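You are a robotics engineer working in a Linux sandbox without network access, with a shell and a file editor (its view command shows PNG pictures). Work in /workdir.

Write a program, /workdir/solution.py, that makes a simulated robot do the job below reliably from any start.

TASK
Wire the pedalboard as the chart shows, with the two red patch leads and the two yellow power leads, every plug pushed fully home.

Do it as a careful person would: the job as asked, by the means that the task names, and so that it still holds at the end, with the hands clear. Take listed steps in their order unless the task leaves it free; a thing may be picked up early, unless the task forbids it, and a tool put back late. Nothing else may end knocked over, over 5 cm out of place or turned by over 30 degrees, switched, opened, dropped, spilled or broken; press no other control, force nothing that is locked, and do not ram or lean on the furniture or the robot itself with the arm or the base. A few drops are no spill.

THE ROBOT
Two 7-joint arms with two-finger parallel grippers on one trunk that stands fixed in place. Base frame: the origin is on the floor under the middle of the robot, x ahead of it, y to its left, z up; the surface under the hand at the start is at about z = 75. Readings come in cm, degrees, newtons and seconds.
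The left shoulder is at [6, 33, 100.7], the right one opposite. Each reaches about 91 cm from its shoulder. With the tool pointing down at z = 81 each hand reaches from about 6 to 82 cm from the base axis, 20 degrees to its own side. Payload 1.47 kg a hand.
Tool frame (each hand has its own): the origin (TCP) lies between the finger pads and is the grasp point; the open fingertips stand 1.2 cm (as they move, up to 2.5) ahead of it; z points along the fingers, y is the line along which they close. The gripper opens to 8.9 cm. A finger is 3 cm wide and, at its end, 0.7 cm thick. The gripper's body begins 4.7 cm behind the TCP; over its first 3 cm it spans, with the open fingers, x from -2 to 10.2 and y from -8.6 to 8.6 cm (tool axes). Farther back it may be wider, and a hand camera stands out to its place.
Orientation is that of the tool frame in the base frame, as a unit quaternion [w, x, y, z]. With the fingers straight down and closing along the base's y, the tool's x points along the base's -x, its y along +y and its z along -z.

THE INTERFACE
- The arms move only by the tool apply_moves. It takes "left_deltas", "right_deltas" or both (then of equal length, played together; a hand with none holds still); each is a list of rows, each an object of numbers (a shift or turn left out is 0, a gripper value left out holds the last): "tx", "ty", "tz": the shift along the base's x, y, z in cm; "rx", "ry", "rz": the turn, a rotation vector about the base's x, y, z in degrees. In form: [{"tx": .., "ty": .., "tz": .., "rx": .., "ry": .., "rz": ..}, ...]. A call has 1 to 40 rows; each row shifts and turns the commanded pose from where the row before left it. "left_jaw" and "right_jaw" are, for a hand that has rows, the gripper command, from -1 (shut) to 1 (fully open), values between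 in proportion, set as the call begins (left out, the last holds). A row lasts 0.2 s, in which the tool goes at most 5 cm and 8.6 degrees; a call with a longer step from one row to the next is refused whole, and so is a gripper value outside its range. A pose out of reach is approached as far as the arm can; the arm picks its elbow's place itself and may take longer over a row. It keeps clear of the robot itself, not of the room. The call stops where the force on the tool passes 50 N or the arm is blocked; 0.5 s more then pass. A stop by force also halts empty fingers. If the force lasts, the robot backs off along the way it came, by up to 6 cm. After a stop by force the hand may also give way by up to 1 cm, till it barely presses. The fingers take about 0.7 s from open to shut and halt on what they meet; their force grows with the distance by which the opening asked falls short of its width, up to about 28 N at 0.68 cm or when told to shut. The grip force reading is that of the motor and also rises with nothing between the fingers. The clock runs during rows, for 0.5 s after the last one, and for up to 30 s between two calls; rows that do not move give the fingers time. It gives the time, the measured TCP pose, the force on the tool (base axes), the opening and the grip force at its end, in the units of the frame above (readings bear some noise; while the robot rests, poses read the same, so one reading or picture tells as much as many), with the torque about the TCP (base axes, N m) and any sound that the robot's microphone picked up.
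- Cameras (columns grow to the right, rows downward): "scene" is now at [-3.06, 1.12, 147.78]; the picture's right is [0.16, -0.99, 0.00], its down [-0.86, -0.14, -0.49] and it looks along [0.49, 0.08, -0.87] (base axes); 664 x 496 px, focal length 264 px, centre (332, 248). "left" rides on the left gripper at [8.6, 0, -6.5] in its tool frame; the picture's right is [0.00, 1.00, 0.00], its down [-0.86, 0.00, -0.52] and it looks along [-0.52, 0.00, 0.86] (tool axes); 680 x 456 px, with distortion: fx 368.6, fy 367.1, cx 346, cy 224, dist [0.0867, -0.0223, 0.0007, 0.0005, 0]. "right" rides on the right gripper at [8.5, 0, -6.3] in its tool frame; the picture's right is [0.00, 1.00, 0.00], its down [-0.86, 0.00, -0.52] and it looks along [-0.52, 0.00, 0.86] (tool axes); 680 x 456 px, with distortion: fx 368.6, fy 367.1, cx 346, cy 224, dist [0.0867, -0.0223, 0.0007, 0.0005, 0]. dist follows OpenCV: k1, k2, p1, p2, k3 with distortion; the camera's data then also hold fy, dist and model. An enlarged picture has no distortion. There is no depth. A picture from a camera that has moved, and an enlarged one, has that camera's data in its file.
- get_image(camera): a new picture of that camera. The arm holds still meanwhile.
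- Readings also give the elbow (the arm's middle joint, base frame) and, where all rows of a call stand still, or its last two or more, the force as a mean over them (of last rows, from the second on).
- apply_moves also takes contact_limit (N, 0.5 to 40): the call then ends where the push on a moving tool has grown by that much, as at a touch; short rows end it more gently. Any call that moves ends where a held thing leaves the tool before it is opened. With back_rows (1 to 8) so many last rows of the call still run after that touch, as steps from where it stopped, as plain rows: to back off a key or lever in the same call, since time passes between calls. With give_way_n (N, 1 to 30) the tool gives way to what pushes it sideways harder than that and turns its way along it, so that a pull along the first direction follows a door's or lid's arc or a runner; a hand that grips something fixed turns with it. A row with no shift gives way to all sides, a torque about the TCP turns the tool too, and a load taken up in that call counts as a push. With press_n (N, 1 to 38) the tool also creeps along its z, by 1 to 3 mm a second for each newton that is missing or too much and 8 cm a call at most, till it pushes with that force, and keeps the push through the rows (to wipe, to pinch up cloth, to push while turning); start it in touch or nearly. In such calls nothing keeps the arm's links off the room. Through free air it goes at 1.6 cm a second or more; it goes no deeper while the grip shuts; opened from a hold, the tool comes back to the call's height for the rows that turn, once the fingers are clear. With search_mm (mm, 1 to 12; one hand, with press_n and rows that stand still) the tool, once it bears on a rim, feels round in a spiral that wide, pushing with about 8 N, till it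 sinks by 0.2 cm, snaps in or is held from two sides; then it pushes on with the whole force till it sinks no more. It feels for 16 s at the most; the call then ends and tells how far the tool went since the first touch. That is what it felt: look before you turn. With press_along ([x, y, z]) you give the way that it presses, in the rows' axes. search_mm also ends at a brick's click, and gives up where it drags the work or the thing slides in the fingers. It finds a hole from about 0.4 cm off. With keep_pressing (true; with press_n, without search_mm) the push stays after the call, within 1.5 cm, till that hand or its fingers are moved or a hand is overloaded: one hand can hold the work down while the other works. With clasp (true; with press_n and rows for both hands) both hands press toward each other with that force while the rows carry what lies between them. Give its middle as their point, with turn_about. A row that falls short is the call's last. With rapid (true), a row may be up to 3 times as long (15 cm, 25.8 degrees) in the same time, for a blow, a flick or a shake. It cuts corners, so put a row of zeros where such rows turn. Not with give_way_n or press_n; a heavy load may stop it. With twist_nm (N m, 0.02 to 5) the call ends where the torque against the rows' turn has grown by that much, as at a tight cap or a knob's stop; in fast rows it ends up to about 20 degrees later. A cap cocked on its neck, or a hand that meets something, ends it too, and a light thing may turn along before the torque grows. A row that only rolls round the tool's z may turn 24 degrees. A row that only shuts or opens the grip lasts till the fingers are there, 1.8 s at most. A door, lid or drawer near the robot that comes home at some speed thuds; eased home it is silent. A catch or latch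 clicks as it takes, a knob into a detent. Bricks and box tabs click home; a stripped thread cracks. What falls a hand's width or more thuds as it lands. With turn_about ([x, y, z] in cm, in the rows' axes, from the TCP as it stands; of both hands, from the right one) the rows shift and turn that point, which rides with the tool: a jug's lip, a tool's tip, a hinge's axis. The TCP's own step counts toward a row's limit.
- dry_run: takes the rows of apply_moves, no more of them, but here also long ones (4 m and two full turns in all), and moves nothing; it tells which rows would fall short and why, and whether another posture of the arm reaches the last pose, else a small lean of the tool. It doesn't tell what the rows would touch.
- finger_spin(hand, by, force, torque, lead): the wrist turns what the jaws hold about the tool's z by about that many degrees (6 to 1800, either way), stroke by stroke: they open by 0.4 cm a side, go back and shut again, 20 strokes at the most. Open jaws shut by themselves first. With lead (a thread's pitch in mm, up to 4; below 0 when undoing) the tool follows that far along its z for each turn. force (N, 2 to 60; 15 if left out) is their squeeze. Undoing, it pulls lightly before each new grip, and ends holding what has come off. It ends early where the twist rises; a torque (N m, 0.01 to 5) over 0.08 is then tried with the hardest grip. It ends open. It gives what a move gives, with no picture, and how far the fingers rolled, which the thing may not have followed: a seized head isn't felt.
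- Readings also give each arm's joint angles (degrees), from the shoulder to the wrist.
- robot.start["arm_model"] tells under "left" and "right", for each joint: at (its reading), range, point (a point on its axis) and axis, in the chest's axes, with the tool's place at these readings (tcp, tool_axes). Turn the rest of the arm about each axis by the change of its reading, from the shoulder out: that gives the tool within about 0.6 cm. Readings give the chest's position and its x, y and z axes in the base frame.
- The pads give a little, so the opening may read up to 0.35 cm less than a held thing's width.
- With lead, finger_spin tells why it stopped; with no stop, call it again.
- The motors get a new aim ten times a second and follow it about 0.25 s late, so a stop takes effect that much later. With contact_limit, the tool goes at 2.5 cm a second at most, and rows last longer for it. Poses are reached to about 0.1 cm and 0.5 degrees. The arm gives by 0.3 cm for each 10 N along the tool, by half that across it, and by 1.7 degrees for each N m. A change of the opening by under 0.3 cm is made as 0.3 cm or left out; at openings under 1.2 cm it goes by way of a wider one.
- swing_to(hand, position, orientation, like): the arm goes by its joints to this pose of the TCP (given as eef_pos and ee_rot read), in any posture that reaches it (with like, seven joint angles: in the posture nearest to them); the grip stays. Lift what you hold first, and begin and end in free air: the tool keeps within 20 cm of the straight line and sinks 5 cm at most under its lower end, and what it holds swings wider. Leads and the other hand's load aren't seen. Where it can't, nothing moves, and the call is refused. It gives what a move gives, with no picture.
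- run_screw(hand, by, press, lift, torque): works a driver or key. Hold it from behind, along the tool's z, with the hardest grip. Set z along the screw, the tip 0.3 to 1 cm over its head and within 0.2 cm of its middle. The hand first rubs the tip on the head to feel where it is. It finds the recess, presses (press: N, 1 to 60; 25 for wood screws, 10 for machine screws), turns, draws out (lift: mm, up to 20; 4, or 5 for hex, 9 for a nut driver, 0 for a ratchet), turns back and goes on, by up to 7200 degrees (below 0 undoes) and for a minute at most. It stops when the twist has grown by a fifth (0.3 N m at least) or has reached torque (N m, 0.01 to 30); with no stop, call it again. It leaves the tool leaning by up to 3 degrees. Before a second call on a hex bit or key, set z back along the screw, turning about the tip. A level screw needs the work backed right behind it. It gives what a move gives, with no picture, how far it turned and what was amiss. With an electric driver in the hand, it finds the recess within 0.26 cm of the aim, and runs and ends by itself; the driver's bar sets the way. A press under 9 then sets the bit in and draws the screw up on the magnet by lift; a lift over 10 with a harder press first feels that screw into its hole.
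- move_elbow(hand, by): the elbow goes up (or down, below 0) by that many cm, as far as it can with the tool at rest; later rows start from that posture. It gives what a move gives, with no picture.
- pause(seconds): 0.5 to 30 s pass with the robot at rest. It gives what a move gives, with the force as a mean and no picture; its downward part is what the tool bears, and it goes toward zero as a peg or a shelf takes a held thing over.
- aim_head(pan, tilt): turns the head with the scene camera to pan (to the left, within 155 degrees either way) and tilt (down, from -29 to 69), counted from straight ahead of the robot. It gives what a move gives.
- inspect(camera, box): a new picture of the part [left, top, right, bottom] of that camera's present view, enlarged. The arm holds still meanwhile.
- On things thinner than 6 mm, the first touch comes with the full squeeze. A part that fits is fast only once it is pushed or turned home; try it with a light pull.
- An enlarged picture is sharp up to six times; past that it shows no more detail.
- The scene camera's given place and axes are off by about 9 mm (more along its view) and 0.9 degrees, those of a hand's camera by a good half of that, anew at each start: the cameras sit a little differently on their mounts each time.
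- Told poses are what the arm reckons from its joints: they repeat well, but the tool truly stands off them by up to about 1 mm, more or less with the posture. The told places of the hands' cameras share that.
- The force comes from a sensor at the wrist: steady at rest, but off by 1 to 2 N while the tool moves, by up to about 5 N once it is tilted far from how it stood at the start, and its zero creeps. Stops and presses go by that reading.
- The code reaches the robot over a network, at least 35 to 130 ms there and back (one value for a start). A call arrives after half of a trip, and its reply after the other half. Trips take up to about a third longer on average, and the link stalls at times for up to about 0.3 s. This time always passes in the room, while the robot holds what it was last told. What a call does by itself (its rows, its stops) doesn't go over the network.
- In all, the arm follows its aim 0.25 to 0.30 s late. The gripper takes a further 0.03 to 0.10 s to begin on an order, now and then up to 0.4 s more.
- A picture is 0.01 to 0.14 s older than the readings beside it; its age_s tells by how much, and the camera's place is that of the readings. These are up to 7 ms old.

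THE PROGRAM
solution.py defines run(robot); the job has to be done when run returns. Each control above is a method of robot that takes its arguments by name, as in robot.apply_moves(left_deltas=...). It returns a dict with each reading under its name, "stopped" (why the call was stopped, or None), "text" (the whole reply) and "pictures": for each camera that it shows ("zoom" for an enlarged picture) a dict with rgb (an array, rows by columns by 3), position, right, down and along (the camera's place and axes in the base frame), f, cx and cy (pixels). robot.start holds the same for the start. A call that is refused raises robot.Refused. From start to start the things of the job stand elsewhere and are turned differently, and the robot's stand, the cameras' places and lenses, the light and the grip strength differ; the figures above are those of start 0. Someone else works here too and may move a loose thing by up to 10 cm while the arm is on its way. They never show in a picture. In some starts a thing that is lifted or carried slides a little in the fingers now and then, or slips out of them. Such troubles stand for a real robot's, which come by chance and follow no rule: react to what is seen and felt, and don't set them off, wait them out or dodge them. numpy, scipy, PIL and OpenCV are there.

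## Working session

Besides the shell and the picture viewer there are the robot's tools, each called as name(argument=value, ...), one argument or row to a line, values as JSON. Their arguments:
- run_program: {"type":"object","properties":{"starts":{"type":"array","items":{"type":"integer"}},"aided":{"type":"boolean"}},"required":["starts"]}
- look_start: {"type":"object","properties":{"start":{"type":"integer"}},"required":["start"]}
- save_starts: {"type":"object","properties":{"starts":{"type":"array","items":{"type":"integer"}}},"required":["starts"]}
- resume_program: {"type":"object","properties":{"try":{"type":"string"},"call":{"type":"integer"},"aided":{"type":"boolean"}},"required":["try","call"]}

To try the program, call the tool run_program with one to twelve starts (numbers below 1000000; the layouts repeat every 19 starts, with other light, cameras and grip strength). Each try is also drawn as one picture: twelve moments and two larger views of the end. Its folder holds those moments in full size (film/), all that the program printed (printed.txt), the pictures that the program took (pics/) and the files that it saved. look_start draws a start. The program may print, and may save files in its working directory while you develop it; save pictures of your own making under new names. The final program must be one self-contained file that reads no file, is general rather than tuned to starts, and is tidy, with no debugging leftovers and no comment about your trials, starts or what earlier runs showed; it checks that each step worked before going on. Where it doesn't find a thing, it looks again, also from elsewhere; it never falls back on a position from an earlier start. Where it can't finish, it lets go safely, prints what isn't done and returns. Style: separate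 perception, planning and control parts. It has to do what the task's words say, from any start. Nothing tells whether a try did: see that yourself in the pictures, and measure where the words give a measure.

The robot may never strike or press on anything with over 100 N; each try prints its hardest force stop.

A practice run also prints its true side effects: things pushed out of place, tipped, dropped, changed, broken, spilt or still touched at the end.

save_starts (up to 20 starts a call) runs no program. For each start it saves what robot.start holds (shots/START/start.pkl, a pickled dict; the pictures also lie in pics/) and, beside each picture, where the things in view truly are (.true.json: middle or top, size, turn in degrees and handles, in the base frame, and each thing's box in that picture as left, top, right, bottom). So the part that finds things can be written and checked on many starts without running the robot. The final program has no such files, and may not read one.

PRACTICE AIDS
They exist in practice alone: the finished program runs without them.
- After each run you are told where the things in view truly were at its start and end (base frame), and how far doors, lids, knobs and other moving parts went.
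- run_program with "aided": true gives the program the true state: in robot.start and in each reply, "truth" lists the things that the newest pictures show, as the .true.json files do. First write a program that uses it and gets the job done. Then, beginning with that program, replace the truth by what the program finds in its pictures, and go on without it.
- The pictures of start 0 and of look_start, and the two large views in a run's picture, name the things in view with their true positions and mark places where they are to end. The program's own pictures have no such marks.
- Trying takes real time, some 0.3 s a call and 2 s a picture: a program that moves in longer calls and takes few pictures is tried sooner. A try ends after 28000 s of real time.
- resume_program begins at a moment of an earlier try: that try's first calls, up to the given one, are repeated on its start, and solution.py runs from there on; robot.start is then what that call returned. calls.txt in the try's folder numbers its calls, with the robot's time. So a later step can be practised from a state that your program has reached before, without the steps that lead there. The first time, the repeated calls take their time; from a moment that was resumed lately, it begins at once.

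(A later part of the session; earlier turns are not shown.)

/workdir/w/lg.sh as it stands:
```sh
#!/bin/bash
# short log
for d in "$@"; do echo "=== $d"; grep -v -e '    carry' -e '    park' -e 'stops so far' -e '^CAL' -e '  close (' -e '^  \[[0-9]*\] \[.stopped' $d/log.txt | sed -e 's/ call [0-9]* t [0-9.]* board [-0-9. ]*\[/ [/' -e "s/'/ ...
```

```bash
cd /workdir && wc -l src/*.py solution.py && cat build.sh && cat w/diag3.py && cat w/debug.py && cat w/lgs.sh
```

```text
   231 src/a_geometry.py
   170 src/b_board.py
    60 src/c_chart.py
   450 src/d_leads.py
   665 src/e_plan.py
   576 src/f_control.py
  2264 solution.py
  4416 total
#!/bin/bash
cd /workdir; cat src/[a-f]_*.py > solution.py
[ "$1" = final ] || cat w/debug.py >> solution.py
python3 -m py_compile solution.py && wc -l solution.py

# ---- diagnostic: film the plough and the lift, fake slips ----
_F = {"n": 0, "fake": ["A", "B", "-", "C", "-"]}
_carry = Arms.carry
def carry(self, ways):
    if len(ways) == 2 and len(ways["left"]) == 1 and _F["fake"]:
        kind = _F["fake"].pop(0); hands = _S["job"].hands; catcher = _S["catcher"]
        if kind != "-":
            rows = self.rows(ways, 2.0, 8.0); self.play({h: r[:3] for h, r in rows.items()}, contact_limit=8)
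            if kind == "A": hands.held[catcher] = None
            if kind == "B": hands.held[OTHER[catcher]] = None
            if kind == "C": self.set_fingers(OTHER[catcher], 2.0); self.set_fingers(OTHER[catcher], 0.0)
            raise Trouble("fake " + kind)
    _carry(self, ways)
Arms.carry = carry


# ---------------- practice-only logging ----------------
import pickle as _pk, time as _time
np.set_printoptions(precision=2, suppress=True, linewidth=220)
_log = open("log.txt", "w"); _S = {"n": 0, "h": 0, "t0": _time.time()}
def L(*a): print(*a, file=_log, flush=True)
def _enc(p):
    p = dict(p); p["rgb"] = cv2.imencode(".png", p["rgb"])[1]; return p
def _wrap(owner, name, after=None, before=None):
    f = getattr(owner, name) if owner else globals()[name]
    def g(*a, **k):
        if before: before(*a, **k)
        r = f(*a, **k)
        if after: after(r, *a, **k)
        return r
    setattr(owner, name, g) if owner else globals().__setitem__(name, g)
def _loc(p): return _S["job"].eyes.board.local(p)
def _pl(p): return p.socket or "(%.1f,%.1f,%d)" % (*_loc(p.neck)[:2], wrap(yaw_of(p.axis) - _S["job"].eyes.board.yaw))
def _survey(s, views, board, known, proud=None):
    _S["n"] += 1; _S["survey"] = s
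    t = s.table; im = np.zeros(t.points.shape, np.float32); best = np.zeros(t.points.shape[:2])
    for v in views:
        m = v.margin(t.points); c = v.sample(t.points); c *= 95 / max(np.median(c[m > 0]), 60); im[m > best] = c[m > best]; best = np.maximum(best, m)
    im = np.ascontiguousarray(np.clip(im, 0, 255).astype(np.uint8)[:, ::-1])
    def px(P):
        c = t.cells(P); return np.stack([im.shape[1] - 1 - c[..., 1], c[..., 0]], -1).round().astype(np.int32)
    for k, l in enumerate(s.leads):
        col = [(0, 255, 255), (255, 255, 255), (0, 120, 255), (255, 0, 255), (0, 255, 0), (0, 0, 0)][k % 6]
        for q in px(l.cable)[::2]: cv2.circle(im, tuple(map(int, q)), 1, col, -1)
        for p in l.plugs: cv2.line(im, tuple(map(int, px(p.neck))), tuple(map(int, px(p.tip))), col, 1)
    cv2.putText(im, "%d" % _S["n"], (5, 30), 0, 1, (255, 255, 255), 2)
    cv2.imwrite("sv%02d.jpg" % _S["n"], im[:, :, ::-1])
    _pk.dump(dict(pics=[_enc(v.picture) for v in views], mount=_S["job"].eyes.mounts[_S["cam"]], board=(board.x, board.y, board.table, board.yaw),
                  known=[[(p.kind.colour, p.neck, p.axis, p.socket) for p in l.plugs] for l in known], truth=_S.get("truth")), open("sv%02d.pkl" % _S["n"], "wb"))
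    L("SURVEY" if _S["cam"] == "scene" else "HANDVIEW", _S["n"], "call", _S["calls"], "t", _S["job"].arms.reading["t"], "board %.2f %.2f %.2f" % (board.x, board.y, board.yaw), [l.kind.colour[0] + ":" + "-".join(map(_pl, l.plugs)) for l in s.leads],
      {k: v if v is None else round(float(v), 2) for k, v in s.proud.items()})
_wrap(None, "survey_table", _survey)
def _uv(p): return "(%.1f,%.1f)" % tuple(_loc(p)[:2])
def _gr(g): return (_pl(g.plug) if g.plug else "pinch" + _uv(g.pose.position)) + ("^" if 2.8 < g.pose.position[2] - _S["job"].eyes.board.table < 4 else "") + " %s %d/%.1f" % (g.hand, g.pose.yaw, g.opening) + (" AHEAD%.1f" % g.ahead if g.ahead else "")
def _step(self, survey, st):
    two = st.sockets and len(st.sockets) == 2; b = survey.board
    L("STEP", st.grasp.lead.kind.colour[0], _gr(st.grasp), "->", "+".join(st.sockets.values()) if st.sockets else "TOW " + _uv(st.way[1].position),
      "HANG" + "LOW" * (len(st.way) > 4) + "BACK" * st.grasp.backward + " w%d" % winding(st.grasp.lead, st.grasp.plug) if two else "",
      "@" + _uv(st.spot) if st.spot is not None else "", "RESEAT" if not st.way else "", "c%.1f" % st.cost)
_wrap(Job, "carry_out", before=_step)
_hp = hanging_plug
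def hanging_plug(views, place):
    t0 = _time.process_time(); r = _hp(views, place); _S["g"] = _S.get("g", 0) + 1
    T = [t for t in _S.get("truth") or [] if t["name"] == "power plug" and np.linalg.norm(place - t["centre"]) < 12]
    true = np.array(T[0]["centre"]) + 1.1 * UP if T else None
    L("  hang", _S["g"], r and r.neck - place, "err", r.at(1.1) - true + 1.1 * UP if r and T else None, "ax", r and r.axis[:2], "true", true - place if T else None, T and T[0].get("tilt"), "%.1fs" % (_time.process_time() - t0))
    _pk.dump(dict(pics=[_enc(v.picture) for v in views], mounts=_S["job"].eyes.mounts, hand=_S["catcher"], place=place, true=true), open("hang%02d.pkl" % _S["g"], "wb"))
    return Plug(POWER, true, -UP) if T and FALLBACK and not (r and np.linalg.norm(r.neck - true) < 0.6) else r
FALLBACK = False
_wrap(Hands, "catch", lambda r, self, hand, place: L("  caught", self.holds(hand), self.arms.width(hand), *[self.arms.reading[h + "_joint angles"] for h in (hand, OTHER[hand])]), lambda self, hand, place: _S.__setitem__("catcher", hand))
def _inhand(pose, e, T):
    T = [t for t in T or [] if t["name"].endswith("plug")]
    if not T: return None, ""
    w = pose.place(e); c = (w.tip + w.tail) / 2; best = min(T, key=lambda t: np.linalg.norm(c - t["centre"]))
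    return best, "truth-prior %s tilt %s yaw %.0f" % ((np.array(best["centre"]) - c) @ pose.axes, best.get("tilt"), wrap(best["yaw"] + 90 - yaw_of(w.axis)))
def _held(r, view, offset, pose, e):
    _S["h"] += 1; eyes = _S["job"].eyes; best, tr = _inhand(pose, r[0], _S.get("truth")); b = eyes.board; hand = _S["hand"]
    L("  held", _S["h"], "s %.2f dtip" % r[1], (r[0].tip - e.tip)[::2] * [np.sign(e.axis[0]), -1], "pitch %.1f" % np.degrees(np.arcsin(-r[0].axis[2])), "off", offset.round(), "w", eyes.arms.width(hand), tr)
    _pk.dump(dict(hand=hand, side=_enc(view.picture), mounts=eyes.mounts, offset=offset, board=(b.x, b.y, b.table, b.yaw),
                  pose=(pose.position, pose.yaw, pose.tilt, pose.lean), e=(e.kind.colour, e.neck, e.axis), truth=best), open("held%02d.pkl" % _S["h"], "wb"))
_wrap(None, "held_plug", _held)
def _close(r, view, board, plug): L("  close", r and _pl(r))
_wrap(None, "close_look", _close)
_wrap(Hands, "plug_in", before=lambda self, hand, socket: _S.__setitem__("hand", hand))
def _pre_push(self, hand, socket): _S["push"] = (hand, self.held[hand], socket, self.arms.force(hand), [])
def _post_push(r, self, hand, socket):
    tr = _S.pop("push")[-1]
    L("  push", socket, r, socket in self.snapped, "n", len(tr), "peak %.1f" % max(x[3] for x in tr), "end(u,v,h)", np.array(tr[-1][:3]), "|", " ".join("%.2f:%.0f/%.0f" % (-x[0], x[3], x[4]) for x in tr if x[3] > 2 or x[4] > 2))
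_wrap(Hands, "push_home", _post_push, _pre_push)
def _post_pull(r, self, hand, socket):
    L("  pull", " ".join("%.2f:%.0f/%.0f" % (-x[0], x[3], x[4]) for x in _S.pop("push")[-1]))
_wrap(Hands, "unplug", _post_pull, _pre_push)
_wrap(Arms, "park", lambda r, self, hand: L("    park", hand, self.reading[hand + "_elbow"], self.reading[hand + "_joint angles"]))
class _Spy:
    def __init__(s, r): s.r = r; s.start = r.start; s.Refused = r.Refused; _S["calls"] = 0
    def __getattr__(s, name):
        def call(**k):
            _S["calls"] += 1
            try: r = getattr(s.r, name)(**k)
            except s.Refused as e: L("  REFUSED", name, str(e)[:200]); raise
            if name == "swing_to": L("  swing", k["hand"])
            if r.get("truth") and r.get("pictures"): _S["truth"] = r["truth"]
            extra = [l for l in r["text"].split("\n") if not l.startswith(("t:", "left", "right", "chest", "head"))]
            if name == "dry_run":
                if "every row" not in r["text"]: L("  dry:", r["text"][:200].replace("\n", " "))
            elif name == "apply_moves":
                if extra and extra != ["heard: snap"]: L("  [%d]" % _S["calls"], extra)
                if "push" in _S:
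                    hand, held, socket, f0, tr = _S["push"]; a = _S["job"].arms; a.reading = r; b = _S["job"].eyes.board
                    f = a.force(hand) - f0; tip = b.local(a.pose(hand).place(held).tip) - b.local(b.socket(socket)); pu = -f @ b.inward
                    tr.append((*tip, pu, np.linalg.norm(f + pu * b.inward)))
            return r
        return call
_wrap(Hands, "hang", before=lambda self, hand, place: np.linalg.norm(self.arms.pose(hand).position - hanging_pose(self.eyes.board, hand, self.held[hand]).position) > 0.5 and L("  REHANG", hand, [self.arms.width(h) for h in HANDS]))
_wrap(Hands, "sticks", lambda r, *a: L("  STICKS", r))
_wrap(Job, "put_down", before=lambda self, s, l, w, which: which and L("  PUTDOWN", which, [self.arms.width(h) for h in which]))
_wrap(Hands, "let_go", before=lambda *a: ("push" in _S and L("  trace", " ".join("%.2f:%.0f/%.0f" % (-x[0], x[3], x[4]) for x in _S.pop("push")[-1]))))
_wrap(Job, "__init__", lambda r, self, robot: _S.__setitem__("job", self))
_wrap(Trouble, "__init__", before=lambda self, *a: L("  TROUBLE", _S["calls"], *a))
_wrap(Eyes, "calibrate", lambda r, self, *a: (L("CAL table %.2f" % self.board.table, *self.mounts.values()), _pk.dump(self.mounts, open("mounts.pkl", "wb"))))
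_wrap(Eyes, "glance", before=lambda self, camera, *a: _S.__setitem__("cam", camera))
_wrap(Eyes, "survey", before=lambda self, known: _S.__setitem__("cam", "scene"))
_run = run
def run(robot):
    _run(_Spy(robot)); L("END real %.0f s" % (_time.time() - _S["t0"]))
MOST_STEPS = 14
#!/bin/bash
# very short log: no good held/push lines
W=${W:-200} w/lg.sh "$@" | grep -v -e '^  push .* True True' -e '^  held [0-9]* s 0\.[5-9]' -e '^  swing' -e '^  caught True' -e '^  hang .*err .-\?0.[01][0-9]* \+-\?0.[01][0-9]* \+-\?0.[012]' -e '^  hang .*err . 0.[01][0-9]* \+-\?0.[01][0-9]* \+-\?0.[012]' -e '^  held [0-9]* s 0\.4'
```

```bash
cd /workdir && cat src/f_control.py | head -520
```

```text
# ======================================================================================
# Control: the arms, the cameras and the steps of the job
# ======================================================================================

MOST_STEPS = 26           # the job takes six where nothing is in the way
BACK_OFF = 0.08           # by which fingertips rise off what they have touched


class Trouble(Exception):
    """A step didn't go as planned; the job goes on from a fresh look at the table."""


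class Arms:
    """Moves the two hands and keeps their last readings."""

    def __init__(self, robot):
        self.robot = robot
        self.reading = robot.start
        self.troubles = (Trouble, robot.Refused)

    def pose(self, hand):
        w, x, y, z = self.reading[f"{hand}_ee_rot"]
        turn = Rotation.from_quat([x, y, z, w]) * Rotation.from_euler("x", 180, degrees=True)
        yaw, lean, tilt = turn.as_euler("ZXY", degrees=True)
        return Pose(np.array(self.reading[f"{hand}_eef_pos"], float),
                    EASY_YAW[hand] + wrap(yaw - EASY_YAW[hand]), -tilt, lean)

    def force(self, hand):
        return np.array(self.reading[f"{hand}_contact_force"], float)

    def width(self, hand):
        return self.reading[f"{hand}_gripper_width"]

    def rows(self, ways, shift, turn):
        """Rows that take each hand through its poses, in step, each within `shift` and `turn`."""
        paths = np.array([[np.r_[pose.position, pose.yaw, pose.tilt, pose.lean]
                           for pose in (self.pose(hand), *way)] for hand, way in ways.items()])
        legs = np.diff(paths, axis=1)
        counts = np.maximum(np.linalg.norm(legs[..., :3], axis=-1) / shift,
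                            abs(legs[..., 3:]).sum(-1) / turn).max(0).astype(int) + 1
        rows = {}
        for hand, path in zip(ways, paths):
            stops = [np.linspace(a, b, n, endpoint=False) for a, b, n in zip(path, path[1:], counts)]
            poses = [Pose(stop[:3], *stop[3:]) for stop in np.concatenate(stops + [path[[-1, -1]]])]
            rows[hand] = [self.row(b.position - a.position,
                                   Rotation.from_matrix(b.axes @ a.axes.T).as_rotvec(degrees=True))
                          for a, b in zip(poses, poses[1:])]
        return rows

    @staticmethod
    def row(shift=(0, 0, 0), spin=(0, 0, 0)):
        return dict(zip(("tx", "ty", "tz", "rx", "ry", "rz"), map(float, np.r_[shift, spin])))

    def play(self, rows, **options):
        """Run each hand's rows; a stop on the way is trouble."""
        for first in range(0, max(map(len, rows.values())), 40):
            self.reading = self.robot.apply_moves(
                **{f"{hand}_deltas": each[first:first + 40] for hand, each in rows.items()},
                **options)
            if self.reading["stopped"]:
                raise Trouble(self.reading["stopped"])

    def move(self, hand, *poses, speed=20.0, **options):
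        self.play(self.rows({hand: poses}, speed / 5, 8.0), **options)

    def nudge(self, hand, shift):
        self.play({hand: [self.row(shift)]})

    def settle(self, hand, pose, **options):
        """Go to a pose and work off what the arm falls short of it."""
        for _ in range(4):
            self.move(hand, pose, speed=10.0, **options)
            now = self.pose(hand)
            miss = np.linalg.norm(now.position - pose.position)
            if miss < 0.07 and abs(now.yaw - pose.yaw) < 0.7:
                return
        if miss > 0.3:
            raise Trouble(f"{hand} hand doesn't reach its place")

    def carry(self, ways):
        """Move slowly, stopping at a tug, and check that the fingers still hold what they held."""
        widths = {hand: self.width(hand) for hand in ways}
        self.play(self.rows(ways, 2.0, 8.0), contact_limit=8)
        if any(self.width(hand) < width - 0.3 for hand, width in widths.items()):
            raise Trouble("a hand has lost its hold")

    def search(self, hand, direction):
        """Feel round for a hole with the tip of what the hand holds."""
        self.reading = self.robot.apply_moves(
            **{f"{hand}_deltas": [self.row()] * 2}, press_n=9, search_mm=8,
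            press_along=[float(c) for c in direction])

    def set_fingers(self, hand, width):
        jaw = float(np.clip(2 * width / 8.9 - 1, -1, 1))
        self.play({hand: [self.row()] * 3}, **{f"{hand}_jaw": jaw})

    def reaches(self, hand, poses):
        rows = self.rows({hand: poses}, 20.0, 60.0)[hand]
        try:
            return "every row is in reach" in self.robot.dry_run(**{f"{hand}_deltas": rows})["text"]
        except self.robot.Refused:
            return False

    def park(self, hand):
        """Take an empty hand up and out of the head's view, the arm always in the same posture."""
        now = self.pose(hand)
        if np.linalg.norm(now.position - PARKED[hand].position) > 1:
            self.move(hand, now.at_height(max(now.position[2], TABLE_Z + 18)), PARKED[hand])
        if abs(np.subtract(self.reading[f"{hand}_joint angles"], PARKED_JOINTS)).max() > 36:
            self.reading = self.robot.swing_to(
                hand=hand, position=list(self.reading[f"{hand}_eef_pos"]),
                orientation=list(self.reading[f"{hand}_ee_rot"]), like=PARKED_JOINTS)


class Eyes:
    """Takes the pictures and keeps what they have shown of the board and the cameras' mounts."""

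    def __init__(self, arms):
        self.arms, self.robot = arms, arms.robot
        self.mounts = {camera: NO_MOUNT for camera in HANDS + ("scene",)}
        self.latest = {}         # each camera's last whole picture
        self.board = None

    def look(self, camera):
        self.latest[camera] = self.robot.get_image(camera=camera)["pictures"][camera]
        return View(self.latest[camera], self.mounts[camera])

    def lens(self, camera):
        """The geometry of a camera where it stands now."""
        picture = dict(self.latest[camera])
        if camera in HANDS:
            pose = self.arms.pose(camera)
            picture.update(zip(("right", "down", "along"), CAMERA_AXES @ pose.axes.T),
                           position=pose.position + pose.axes @ CAMERA)
        return View(picture, self.mounts[camera])

    def zoom(self, camera, points):
        """An enlarged view of the part of a camera's picture that holds the points."""
        reply = self.robot.inspect(camera=camera, box=self.lens(camera).box(points))
        return View(reply["pictures"]["zoom"], self.mounts[camera])

    def zoom_on(self, camera, u_range, v_range, h_range):
        return self.zoom(camera, self.board.at(*np.meshgrid(u_range, v_range, h_range)))

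    def front_views(self):
        return [self.zoom_on("scene", (-7, 9), v_range, (4, 8)) for v_range in ((-28, 4), (-4, 28))]

    def table_views(self, camera):
        return [self.zoom_on(camera, (-1, 30), (v - 15, v + 15), (0, 6)) for v in (0, 24, -24)]

    def seek_board(self):
        """The board's rough pose; the head turns where the board isn't in view."""
        for aim in (None, None, (0, 55), (25, 55), (-25, 55), (0, 42), (0, 66)):
            if aim:
                self.arms.reading = self.robot.aim_head(pan=aim[0], tilt=aim[1])
            board = find_board(self.look("scene"))
            if board:
                return board
        raise Trouble("the pedalboard isn't in view")

    def read_chart(self):
        for u_range, v_range in (((-36, -20), (-30, 30)), ((-46, -12), (-42, 42))):
            links = read_chart(self.zoom_on("scene", u_range, v_range, (2, 27)).rgb)
            if links:
                return links
        raise Trouble("the chart can't be read")

    def picture_sockets(self):
        """Pictures of the sockets by each camera, those of the hands from many sides."""
        pictures = {"scene": [view.picture for view in self.front_views()]}
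        self.board = fit_sockets(pictures["scene"], self.board, NO_MOUNT, (3, 3, 0, 3),
                                 (0, 0, 1.5, 0, 0, 1), (7, 0.6)).board
        for hand in HANDS:
            pictures[hand] = []
            for number in range(6):
                self.arms.move(hand, calibration_pose(self.board, hand, number))
                pictures[hand].append(self.look(hand).picture)
                if number == 0:
                    self.board = first_fit(pictures[hand][0], self.board)
            self.arms.park(hand)
        pictures["scene"] += [view.picture for view in self.front_views()]
        return pictures

    def calibrate(self, pictures, table):
        rig = fit_rig(pictures, replace(self.board, table=table))
        if not rig:
            raise Trouble("the cameras don't agree on the sockets")
        self.board, self.mounts = rig

    def track_board(self, views, slacks=(0.6,)):
        """Bring the board's pose up to date; False where too few sockets show near their places."""
        fit = fit_sockets([view.picture for view in views], self.board, self.mounts["scene"],
                          (0.3, 0.3, 0, 0.5), np.zeros(6), slacks)
        if fit.support >= 2 and fit.board.moved_from(self.board) > 0.06:
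            self.board = fit.board
        return fit.support >= 2

    def survey(self, known):
        """Survey the table from the head, and follow the board however far it has gone."""
        views = self.table_views("scene")
        if not self.track_board(views):
            self.board = replace(self.seek_board(), table=self.board.table)
            views = self.table_views("scene")
            if not self.track_board(views, (1.0, 0.6)) and not self.track_board(views, (4, 0.6)):
                raise Trouble("the sockets aren't in view")
        return survey_table(views, self.board, known)

    def glance(self, camera, known, proud):
        """Survey the table with any camera, the board and its sockets taken as they were."""
        return survey_table(self.table_views(camera), self.board, known, proud)

    def hanging_plug(self, hand, place):
        """The plug that hangs near a place, as the head and a hand see it once it is still."""
        around, last = place + 7.0 * np.r_[np.eye(3), -np.eye(3)], None
        for _ in range(5):
            plug = hanging_plug([self.look(hand), self.zoom("scene", around)], place)
            if plug and last and np.linalg.norm(plug.tip - last.tip) < 0.3:
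                return plug
            self.arms.reading = self.robot.pause(seconds=2.0)
            last = plug
        raise Trouble("no plug hangs still where it should")

    def held_plug(self, hand, expected, socket):
        """How a plug lies in the fingers before its socket, as the other hand's camera sees it."""
        pose, board = self.arms.pose(hand), self.board
        plug, hole = pose.place(expected), board.socket(socket)
        around = [plug.tip + plug.axis, plug.at(-2.4), plug.neck + UP, plug.neck - UP,
                  hole + UP + board.inward, hole - UP - board.inward]
        view = self.zoom(OTHER[hand], np.array(around))
        pixel = find_sockets(view, board, 1.0).get(socket)
        if pixel is None:
            views, pixel = self.front_views(), view.project(hole)
            if not self.track_board(views):
                self.track_board(views, (7, 0.6))
        seen, strength = held_plug(view, pixel - view.project(hole), pose, expected)
        return seen if strength > 0.32 else expected


class Hands:
    """Takes plugs, puts them into sockets and lets them go."""

    def __init__(self, arms, eyes):
        self.arms, self.eyes = arms, eyes
        self.held = {}           # for each hand at work, its plug in the tool's frame, or None
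        self.snapped = set()     # the sockets whose plugs snapped home or had a second push
        self.missed = []         # the plugs that a close look didn't show

    def holds(self, hand):
        plug = self.held.get(hand)
        return plug is not None and self.arms.width(hand) > 1.4 * plug.kind.radius

    def come_down(self, hand, pose, slack):
        """Lower open fingers to a pose; a touch within `slack` above it will do as well."""
        arms = self.arms
        arms.move(hand, pose.shifted(7.0 * UP))
        arms.settle(hand, pose.shifted(2.0 * UP), contact_limit=8)
        try:
            arms.move(hand, pose, speed=0.8, contact_limit=6)
        except Trouble:
            if arms.pose(hand).position[2] > pose.position[2] + slack:
                raise
            arms.move(hand, arms.pose(hand).shifted(BACK_OFF * UP))

    def feel_table(self, hand, pose):
        """The table's height, by a touch of the fingertips at about that pose."""
        self.held[hand] = None
        try:
            self.arms.set_fingers(hand, 2.4)
            self.come_down(hand, pose.shifted(-0.8 * UP), 1.6)
            return self.arms.pose(hand).position[2] - FINGER_REACH - BACK_OFF
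        finally:
            self.let_go(hand)

    def look_closely(self, hand, plug):
        """A plug as the hand above it sees it. Missed a second time, it counts as hidden."""
        seen = close_look(self.eyes.look(hand), self.eyes.board, plug)
        if not seen and not any(same_plug(plug, old) for old in self.missed):
            self.missed.append(plug)
            raise Trouble("the plug isn't where it was seen")
        return seen or plug

    def shut_on(self, hand, plug):
        arms, pose = self.arms, self.arms.pose(hand)
        arms.set_fingers(hand, 0.0)
        if abs(arms.width(hand) - 2 * plug.kind.radius) > 0.15:
            raise Trouble(f"the fingers shut to {arms.width(hand)} cm")
        self.held[hand] = plug_in_hand(plug, pose)

    def take(self, grasp):
        """Shut the fingers on a plug or on a cable."""
        arms, hand, plug, pose = self.arms, grasp.hand, grasp.plug, grasp.pose
        self.held[hand] = None
        arms.set_fingers(hand, grasp.opening)
        arms.move(hand, hover_pose(self.eyes.board, pose))
        if not plug:
            self.come_down(hand, pose.shifted(-0.1 * UP), 0.3)
            return arms.set_fingers(hand, 0.0)
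        if not plug.socket:
            plug = self.look_closely(hand, plug)
            pose = Pose(pose.position + (grip_point(plug) - grip_point(grasp.plug)) * [1, 1, 0],
                        pose.yaw + wrap(yaw_of(plug.axis) - yaw_of(grasp.plug.axis)))
        overlap = plug.neck[2] - pose.position[2] + FINGER_REACH
        self.come_down(hand, pose.shifted(grasp.ahead * plug.axis), max(0.15, overlap - 0.15))
        if grasp.ahead:
            arms.move(hand, pose.at_height(arms.pose(hand).position[2]), speed=1.5, contact_limit=6)
        self.shut_on(hand, plug)

    def catch(self, hand, place):
        """Take the plug that hangs from the other hand at about that place."""
        arms = self.arms
        arms.set_fingers(hand, 5.0)
        arms.move(hand, waiting_pose(hand, place, 10.0))
        plug = self.eyes.hanging_plug(hand, place)
        arms.move(hand, catching_pose(hand, plug, 6.0))
        arms.settle(hand, catching_pose(hand, plug))
        self.shut_on(hand, plug)

    def hang(self, hand, place):
        """Have a lead hang from a hand down to a place, the other hand going along with that end."""
        arms, other = self.arms, OTHER[hand]
        ways = {hand: [hanging_pose(self.eyes.board, hand, self.held[hand])],
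                other: [waiting_pose(other, place + 4.0 * UP, 0.0)]}
        if arms.pose(hand).position[2] < arms.pose(other).position[2] - 4:
            ways = {each: [spread_pose(each, arms.pose(each), place), *ways[each]] for each in HANDS}
        if np.linalg.norm(arms.pose(hand).position - ways[hand][-1].position) > 0.5:
            arms.play(arms.rows(ways, 2.0, 8.0), contact_limit=8)

    def take_far_end(self, hand, place):
        """Catch the lead that hangs from the other hand, and hold it with both side by side.

        Where a plug slips from either hand on the way there, that hand catches it anew.
        """
        arms, aside = self.arms, waiting_pose(hand, place + [0.0, 12.0 * SIDE[hand], 10.0], 10.0)
        self.held[hand] = None
        arms.move(hand, replace(aside, tilt=-30.0))
        for _ in range(5):
            holders = [each for each in HANDS if self.holds(each)]
            with suppress(*arms.troubles):
                if len(holders) == 1:
                    place = hanging_place(self.eyes.board, holders[0])
                    self.held[OTHER[holders[0]]] = None
                    self.hang(holders[0], place)
                    self.catch(OTHER[holders[0]], place)
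                if holders:
                    arms.carry({each: [spread_pose(each, arms.pose(each), place)] for each in HANDS})
                return

    def depth(self, hand, socket):
        """How far the tip of the held plug is inside a socket."""
        board, plug = self.eyes.board, self.arms.pose(hand).place(self.held[hand])
        return (plug.tip - board.socket(socket)) @ board.inward

    def push_home(self, hand, socket):
        """Feed a plug in as far as it goes, giving way to side loads; True where it snaps home."""
        arms, plug, inward = self.arms, self.held[hand], self.eyes.board.inward
        deepest = min(plug.kind.shaft + 0.5, free_length(plug) - 0.05)
        self.snapped.discard(socket)
        arms.play({hand: [arms.row()] * 2})
        zero, searched = arms.force(hand), False
        for _ in range(50):
            load, depth = arms.force(hand) - zero, self.depth(hand, socket)
            push = -load @ inward
            if "snap" in arms.reading["text"]:
                self.snapped.add(socket)
            if socket in self.snapped or push > 24 or depth > deepest:
                break
            if depth < 0.35 and push > 7 + 6 * ramp(depth, 0.1, 0.25):
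                if searched:
                    break
                searched = True
                arms.search(hand, inward)
                continue
            feed = 0.15 if push > 12 or (push > 3 and depth < 0.4) else 0.3
            arms.nudge(hand, feed * inward + 0.04 * (load + push * inward))
        arms.nudge(hand, 0.04 * (arms.force(hand) - zero))
        return socket in self.snapped

    def sticks(self, hand, slack):
        """Whether the held plug withstands a light pull; `slack` is the force read in free air."""
        arms, inward = self.arms, self.eyes.board.inward
        for _ in range(3):
            arms.nudge(hand, -0.15 * inward)
            if (arms.force(hand) - slack) @ inward > 3:
                arms.nudge(hand, 0.15 * inward)
                return True
        return False

    def unplug(self, hand, socket):
        """Draw a plug out of its socket, giving up where the board follows it."""
        arms, inward = self.arms, self.eyes.board.inward
        zero = arms.force(hand)
        self.snapped.discard(socket)
        for _ in range(30):
            load, depth = arms.force(hand) - zero, self.depth(hand, socket)
            pull = load @ inward
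            if depth < -0.5:
                break
            if pull > 28 or (pull > 9 and depth < SOCKETS[socket][1].shaft - 1.2):
                arms.nudge(hand, 0.06 * load)
                raise Trouble(f"the plug doesn't come out of {socket}")
            arms.nudge(hand, -0.3 * inward + 0.04 * (load - pull * inward))
        arms.carry({hand: [arms.pose(hand).shifted(-(STAND_OFF + depth) * inward)]})

    def bring(self, hand, socket):
        """Carry a plug to its socket; the other hand keeps up if it holds the lead too."""
        arms, board = self.arms, self.eyes.board
        goals = {hand: aimed_pose(board, hand, self.held[hand], socket)}
        if self.holds(OTHER[hand]):
            goals[OTHER[hand]] = watching_pose(board, OTHER[hand], socket)
        arms.carry({each: way_between(board, arms.pose(each), goal)
                    for each, goal in goals.items()})

    def plug_in(self, hand, socket):
        """From before a socket: see how the plug lies in the fingers, aim it and push it home."""
        arms, eyes = self.arms, self.eyes
        if OTHER[hand] not in self.held:
            with suppress(Trouble):
                arms.move(OTHER[hand], watching_pose(eyes.board, OTHER[hand], socket))
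        for _ in range(3):
            plug = self.held[hand] = eyes.held_plug(hand, self.held[hand], socket)
            if not -0.45 < plug.axis[2] < 0.65 or free_length(plug) < 0.7 * plug.kind.shaft:
                raise Trouble("the plug has slid too far in the fingers")
            arms.settle(hand, aimed_pose(eyes.board, hand, plug, socket, 0.6), contact_limit=6)
            slack = arms.force(hand)
            if self.push_home(hand, socket) or self.sticks(hand, slack):
                return
            arms.move(hand, aimed_pose(eyes.board, hand, plug, socket), speed=4.0)
        raise Trouble(f"the plug doesn't go into {socket}")

    def let_go(self, hand):
        """Open the fingers, draw them up gently, out of the cables, and park the hand."""
        arms, inward = self.arms, self.eyes.board.inward
        del self.held[hand]
        for opening, rise in ((max(arms.width(hand), 1.0) + 1.0, 3.5), (4.5, 6.0)):
            with suppress(*arms.troubles):
                arms.set_fingers(hand, opening)
                back = -rise * arms.pose(hand).axes[:, 2]
                back -= max(back @ inward, 0.0) * inward
                arms.move(hand, arms.pose(hand).shifted(back), contact_limit=8)
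        with suppress(*arms.troubles):
            arms.park(hand)


class Job:
    """Surveys the table, picks the next step and carries it out, till the wiring is done."""

    def __init__(self, robot):
        self.arms = Arms(robot)
        self.eyes = Eyes(self.arms)
        self.hands = Hands(self.arms, self.eyes)
        self.troubles = self.arms.troubles
        self.links = None
        self.known = []          # the leads as last seen or handled
        self.taken = []          # the steps so far

    def prepare(self):
        """Read the chart, and measure the board, the table and the cameras' mounts."""
        eyes = self.eyes
        self.park()
        eyes.board = eyes.seek_board()
        links = eyes.read_chart()
        pictures = eyes.picture_sockets()
        eyes.calibrate(pictures, TABLE_Z)
        eyes.calibrate(pictures, self.hands.feel_table(*touching_pose(eyes.glance("scene", [], {}))))
        self.links = links

    def park(self):
        for hand in sorted(HANDS, key=lambda hand: -self.arms.pose(hand).position[2]):
            with suppress(*self.troubles):
                self.arms.park(hand)

    def feasible(self, grasp, way=()):
        poses = [hover_pose(self.eyes.board, grasp.pose), grasp.pose, *way]
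        return self.arms.reaches(grasp.hand, poses)

    def put_down(self, survey, lead, wired, which):
        """Have these hands lay what they still hold on clear table, one after the other."""
        arms = self.arms
        for hand in which:
            anchors = [plug.tail for plug in wired.plugs]
            anchors += [arms.pose(OTHER[hand]).position] * self.hands.holds(OTHER[hand])
            if 0.08 < arms.width(hand) < 2.5:
                with suppress(*self.troubles):
                    arms.carry({hand: resting_way(survey, lead, arms.pose(hand), anchors)})
            self.hands.let_go(hand)

    def wire(self, survey, step, wired):
        """Put a step's plugs into their sockets; each one that is in joins the lead `wired`."""
        hands, lead = self.hands, step.grasp.lead
        self.arms.carry({step.grasp.hand: step.way})
        if len(step.sockets) == 2:
            with suppress(*self.troubles):
                hands.take_far_end(OTHER[step.grasp.hand], step.spot)
        for hand in HANDS * len(step.sockets):
            loose = [each for each in hands.held if not hands.holds(each)]
            self.put_down(survey, lead, wired, loose)
            if hand in hands.held:
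                with suppress(*self.troubles):
                    if len(step.sockets) == 2:
                        hands.bring(hand, step.sockets[hand])
                    hands.plug_in(hand, step.sockets[hand])
                    wired.plugs.append(plug_in_socket(self.eyes.board, step.sockets[hand]))
                    hands.let_go(hand)

    def carry_out(self, survey, step):
        hands, grasp, lead = self.hands, step.grasp, step.grasp.lead
        hands.take(grasp)
        if not step.sockets:
            self.arms.carry({grasp.hand: step.way})
        elif not step.way:
            hands.push_home(grasp.hand, grasp.socket)
            hands.snapped.add(grasp.socket)
        else:
            if grasp.socket:
                hands.unplug(grasp.hand, grasp.socket)
            ends = [plug for plug in lead.plugs if plug.socket and plug is not grasp.plug]
            wired = Lead(lead.kind, ends, None)
            self.known = [other for other in self.known if other is not lead] + [wired]
            try:
                self.wire(survey, step, wired)
```

```bash
cd /workdir && sed -n 520,600p src/f_control.py; ./build.sh && cat w/diag3.py >> solution.py && python3 -m py_compile solution.py
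```

```text
                self.wire(survey, step, wired)
            finally:
                self.put_down(survey, lead, wired, list(hands.held))

    def unseated(self, survey):
        """The sockets whose plugs stand out, or neither snapped nor show that they are home."""
        return [name for name, by in survey.proud.items()
                if (by is not None and by > 0.35)
                or (name not in self.hands.snapped and (by is None or by > 0.15))]

    def look_round(self):
        """Survey the table from the head and, while plugs are missing, from the hands too."""
        survey = self.eyes.survey(self.known)
        for hand in HANDS:
            if survey.missing:
                with suppress(*self.troubles):
                    self.arms.move(hand, overview_pose(survey.board, hand))
                    survey = min(survey, self.eyes.glance(hand, self.known, survey.proud),
                                 key=lambda each: each.missing)
                self.park()
        self.known = survey.leads
        return survey

    def advance(self, survey):
        """Take the best step that the arms can make; False where there is none."""
        steps = next_steps(survey, self.links, self.unseated(survey), self.taken)
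        step = next((step for step in steps[:40] if self.feasible(step.grasp, step.way)), None)
        if step:
            self.taken.append(step)
            with suppress(*self.troubles):
                self.carry_out(survey, step)
            for hand in list(self.hands.held):
                self.hands.let_go(hand)
        return step is not None

    def work(self):
        """Do the job, and give what is left undone."""
        undone, idle = ["the board and its chart weren't made out"], 0
        while idle < 4:
            idle += 1
            with suppress(*self.troubles):
                if not self.links:
                    self.prepare()
                survey = self.look_round()
                undone = [f"no lead joins {a} and {b}" for a, b in open_links(survey, self.links)]
                undone += [f"the plug in {name} isn't fully home" for name in self.unseated(survey)]
                if not undone or len(self.taken) == MOST_STEPS:
                    break
                if self.advance(survey):
                    idle = 0
            self.park()
        return undone


def run(robot):
    for item in Job(robot).work():
        print("Not done:", item)
2264 solution.py
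```

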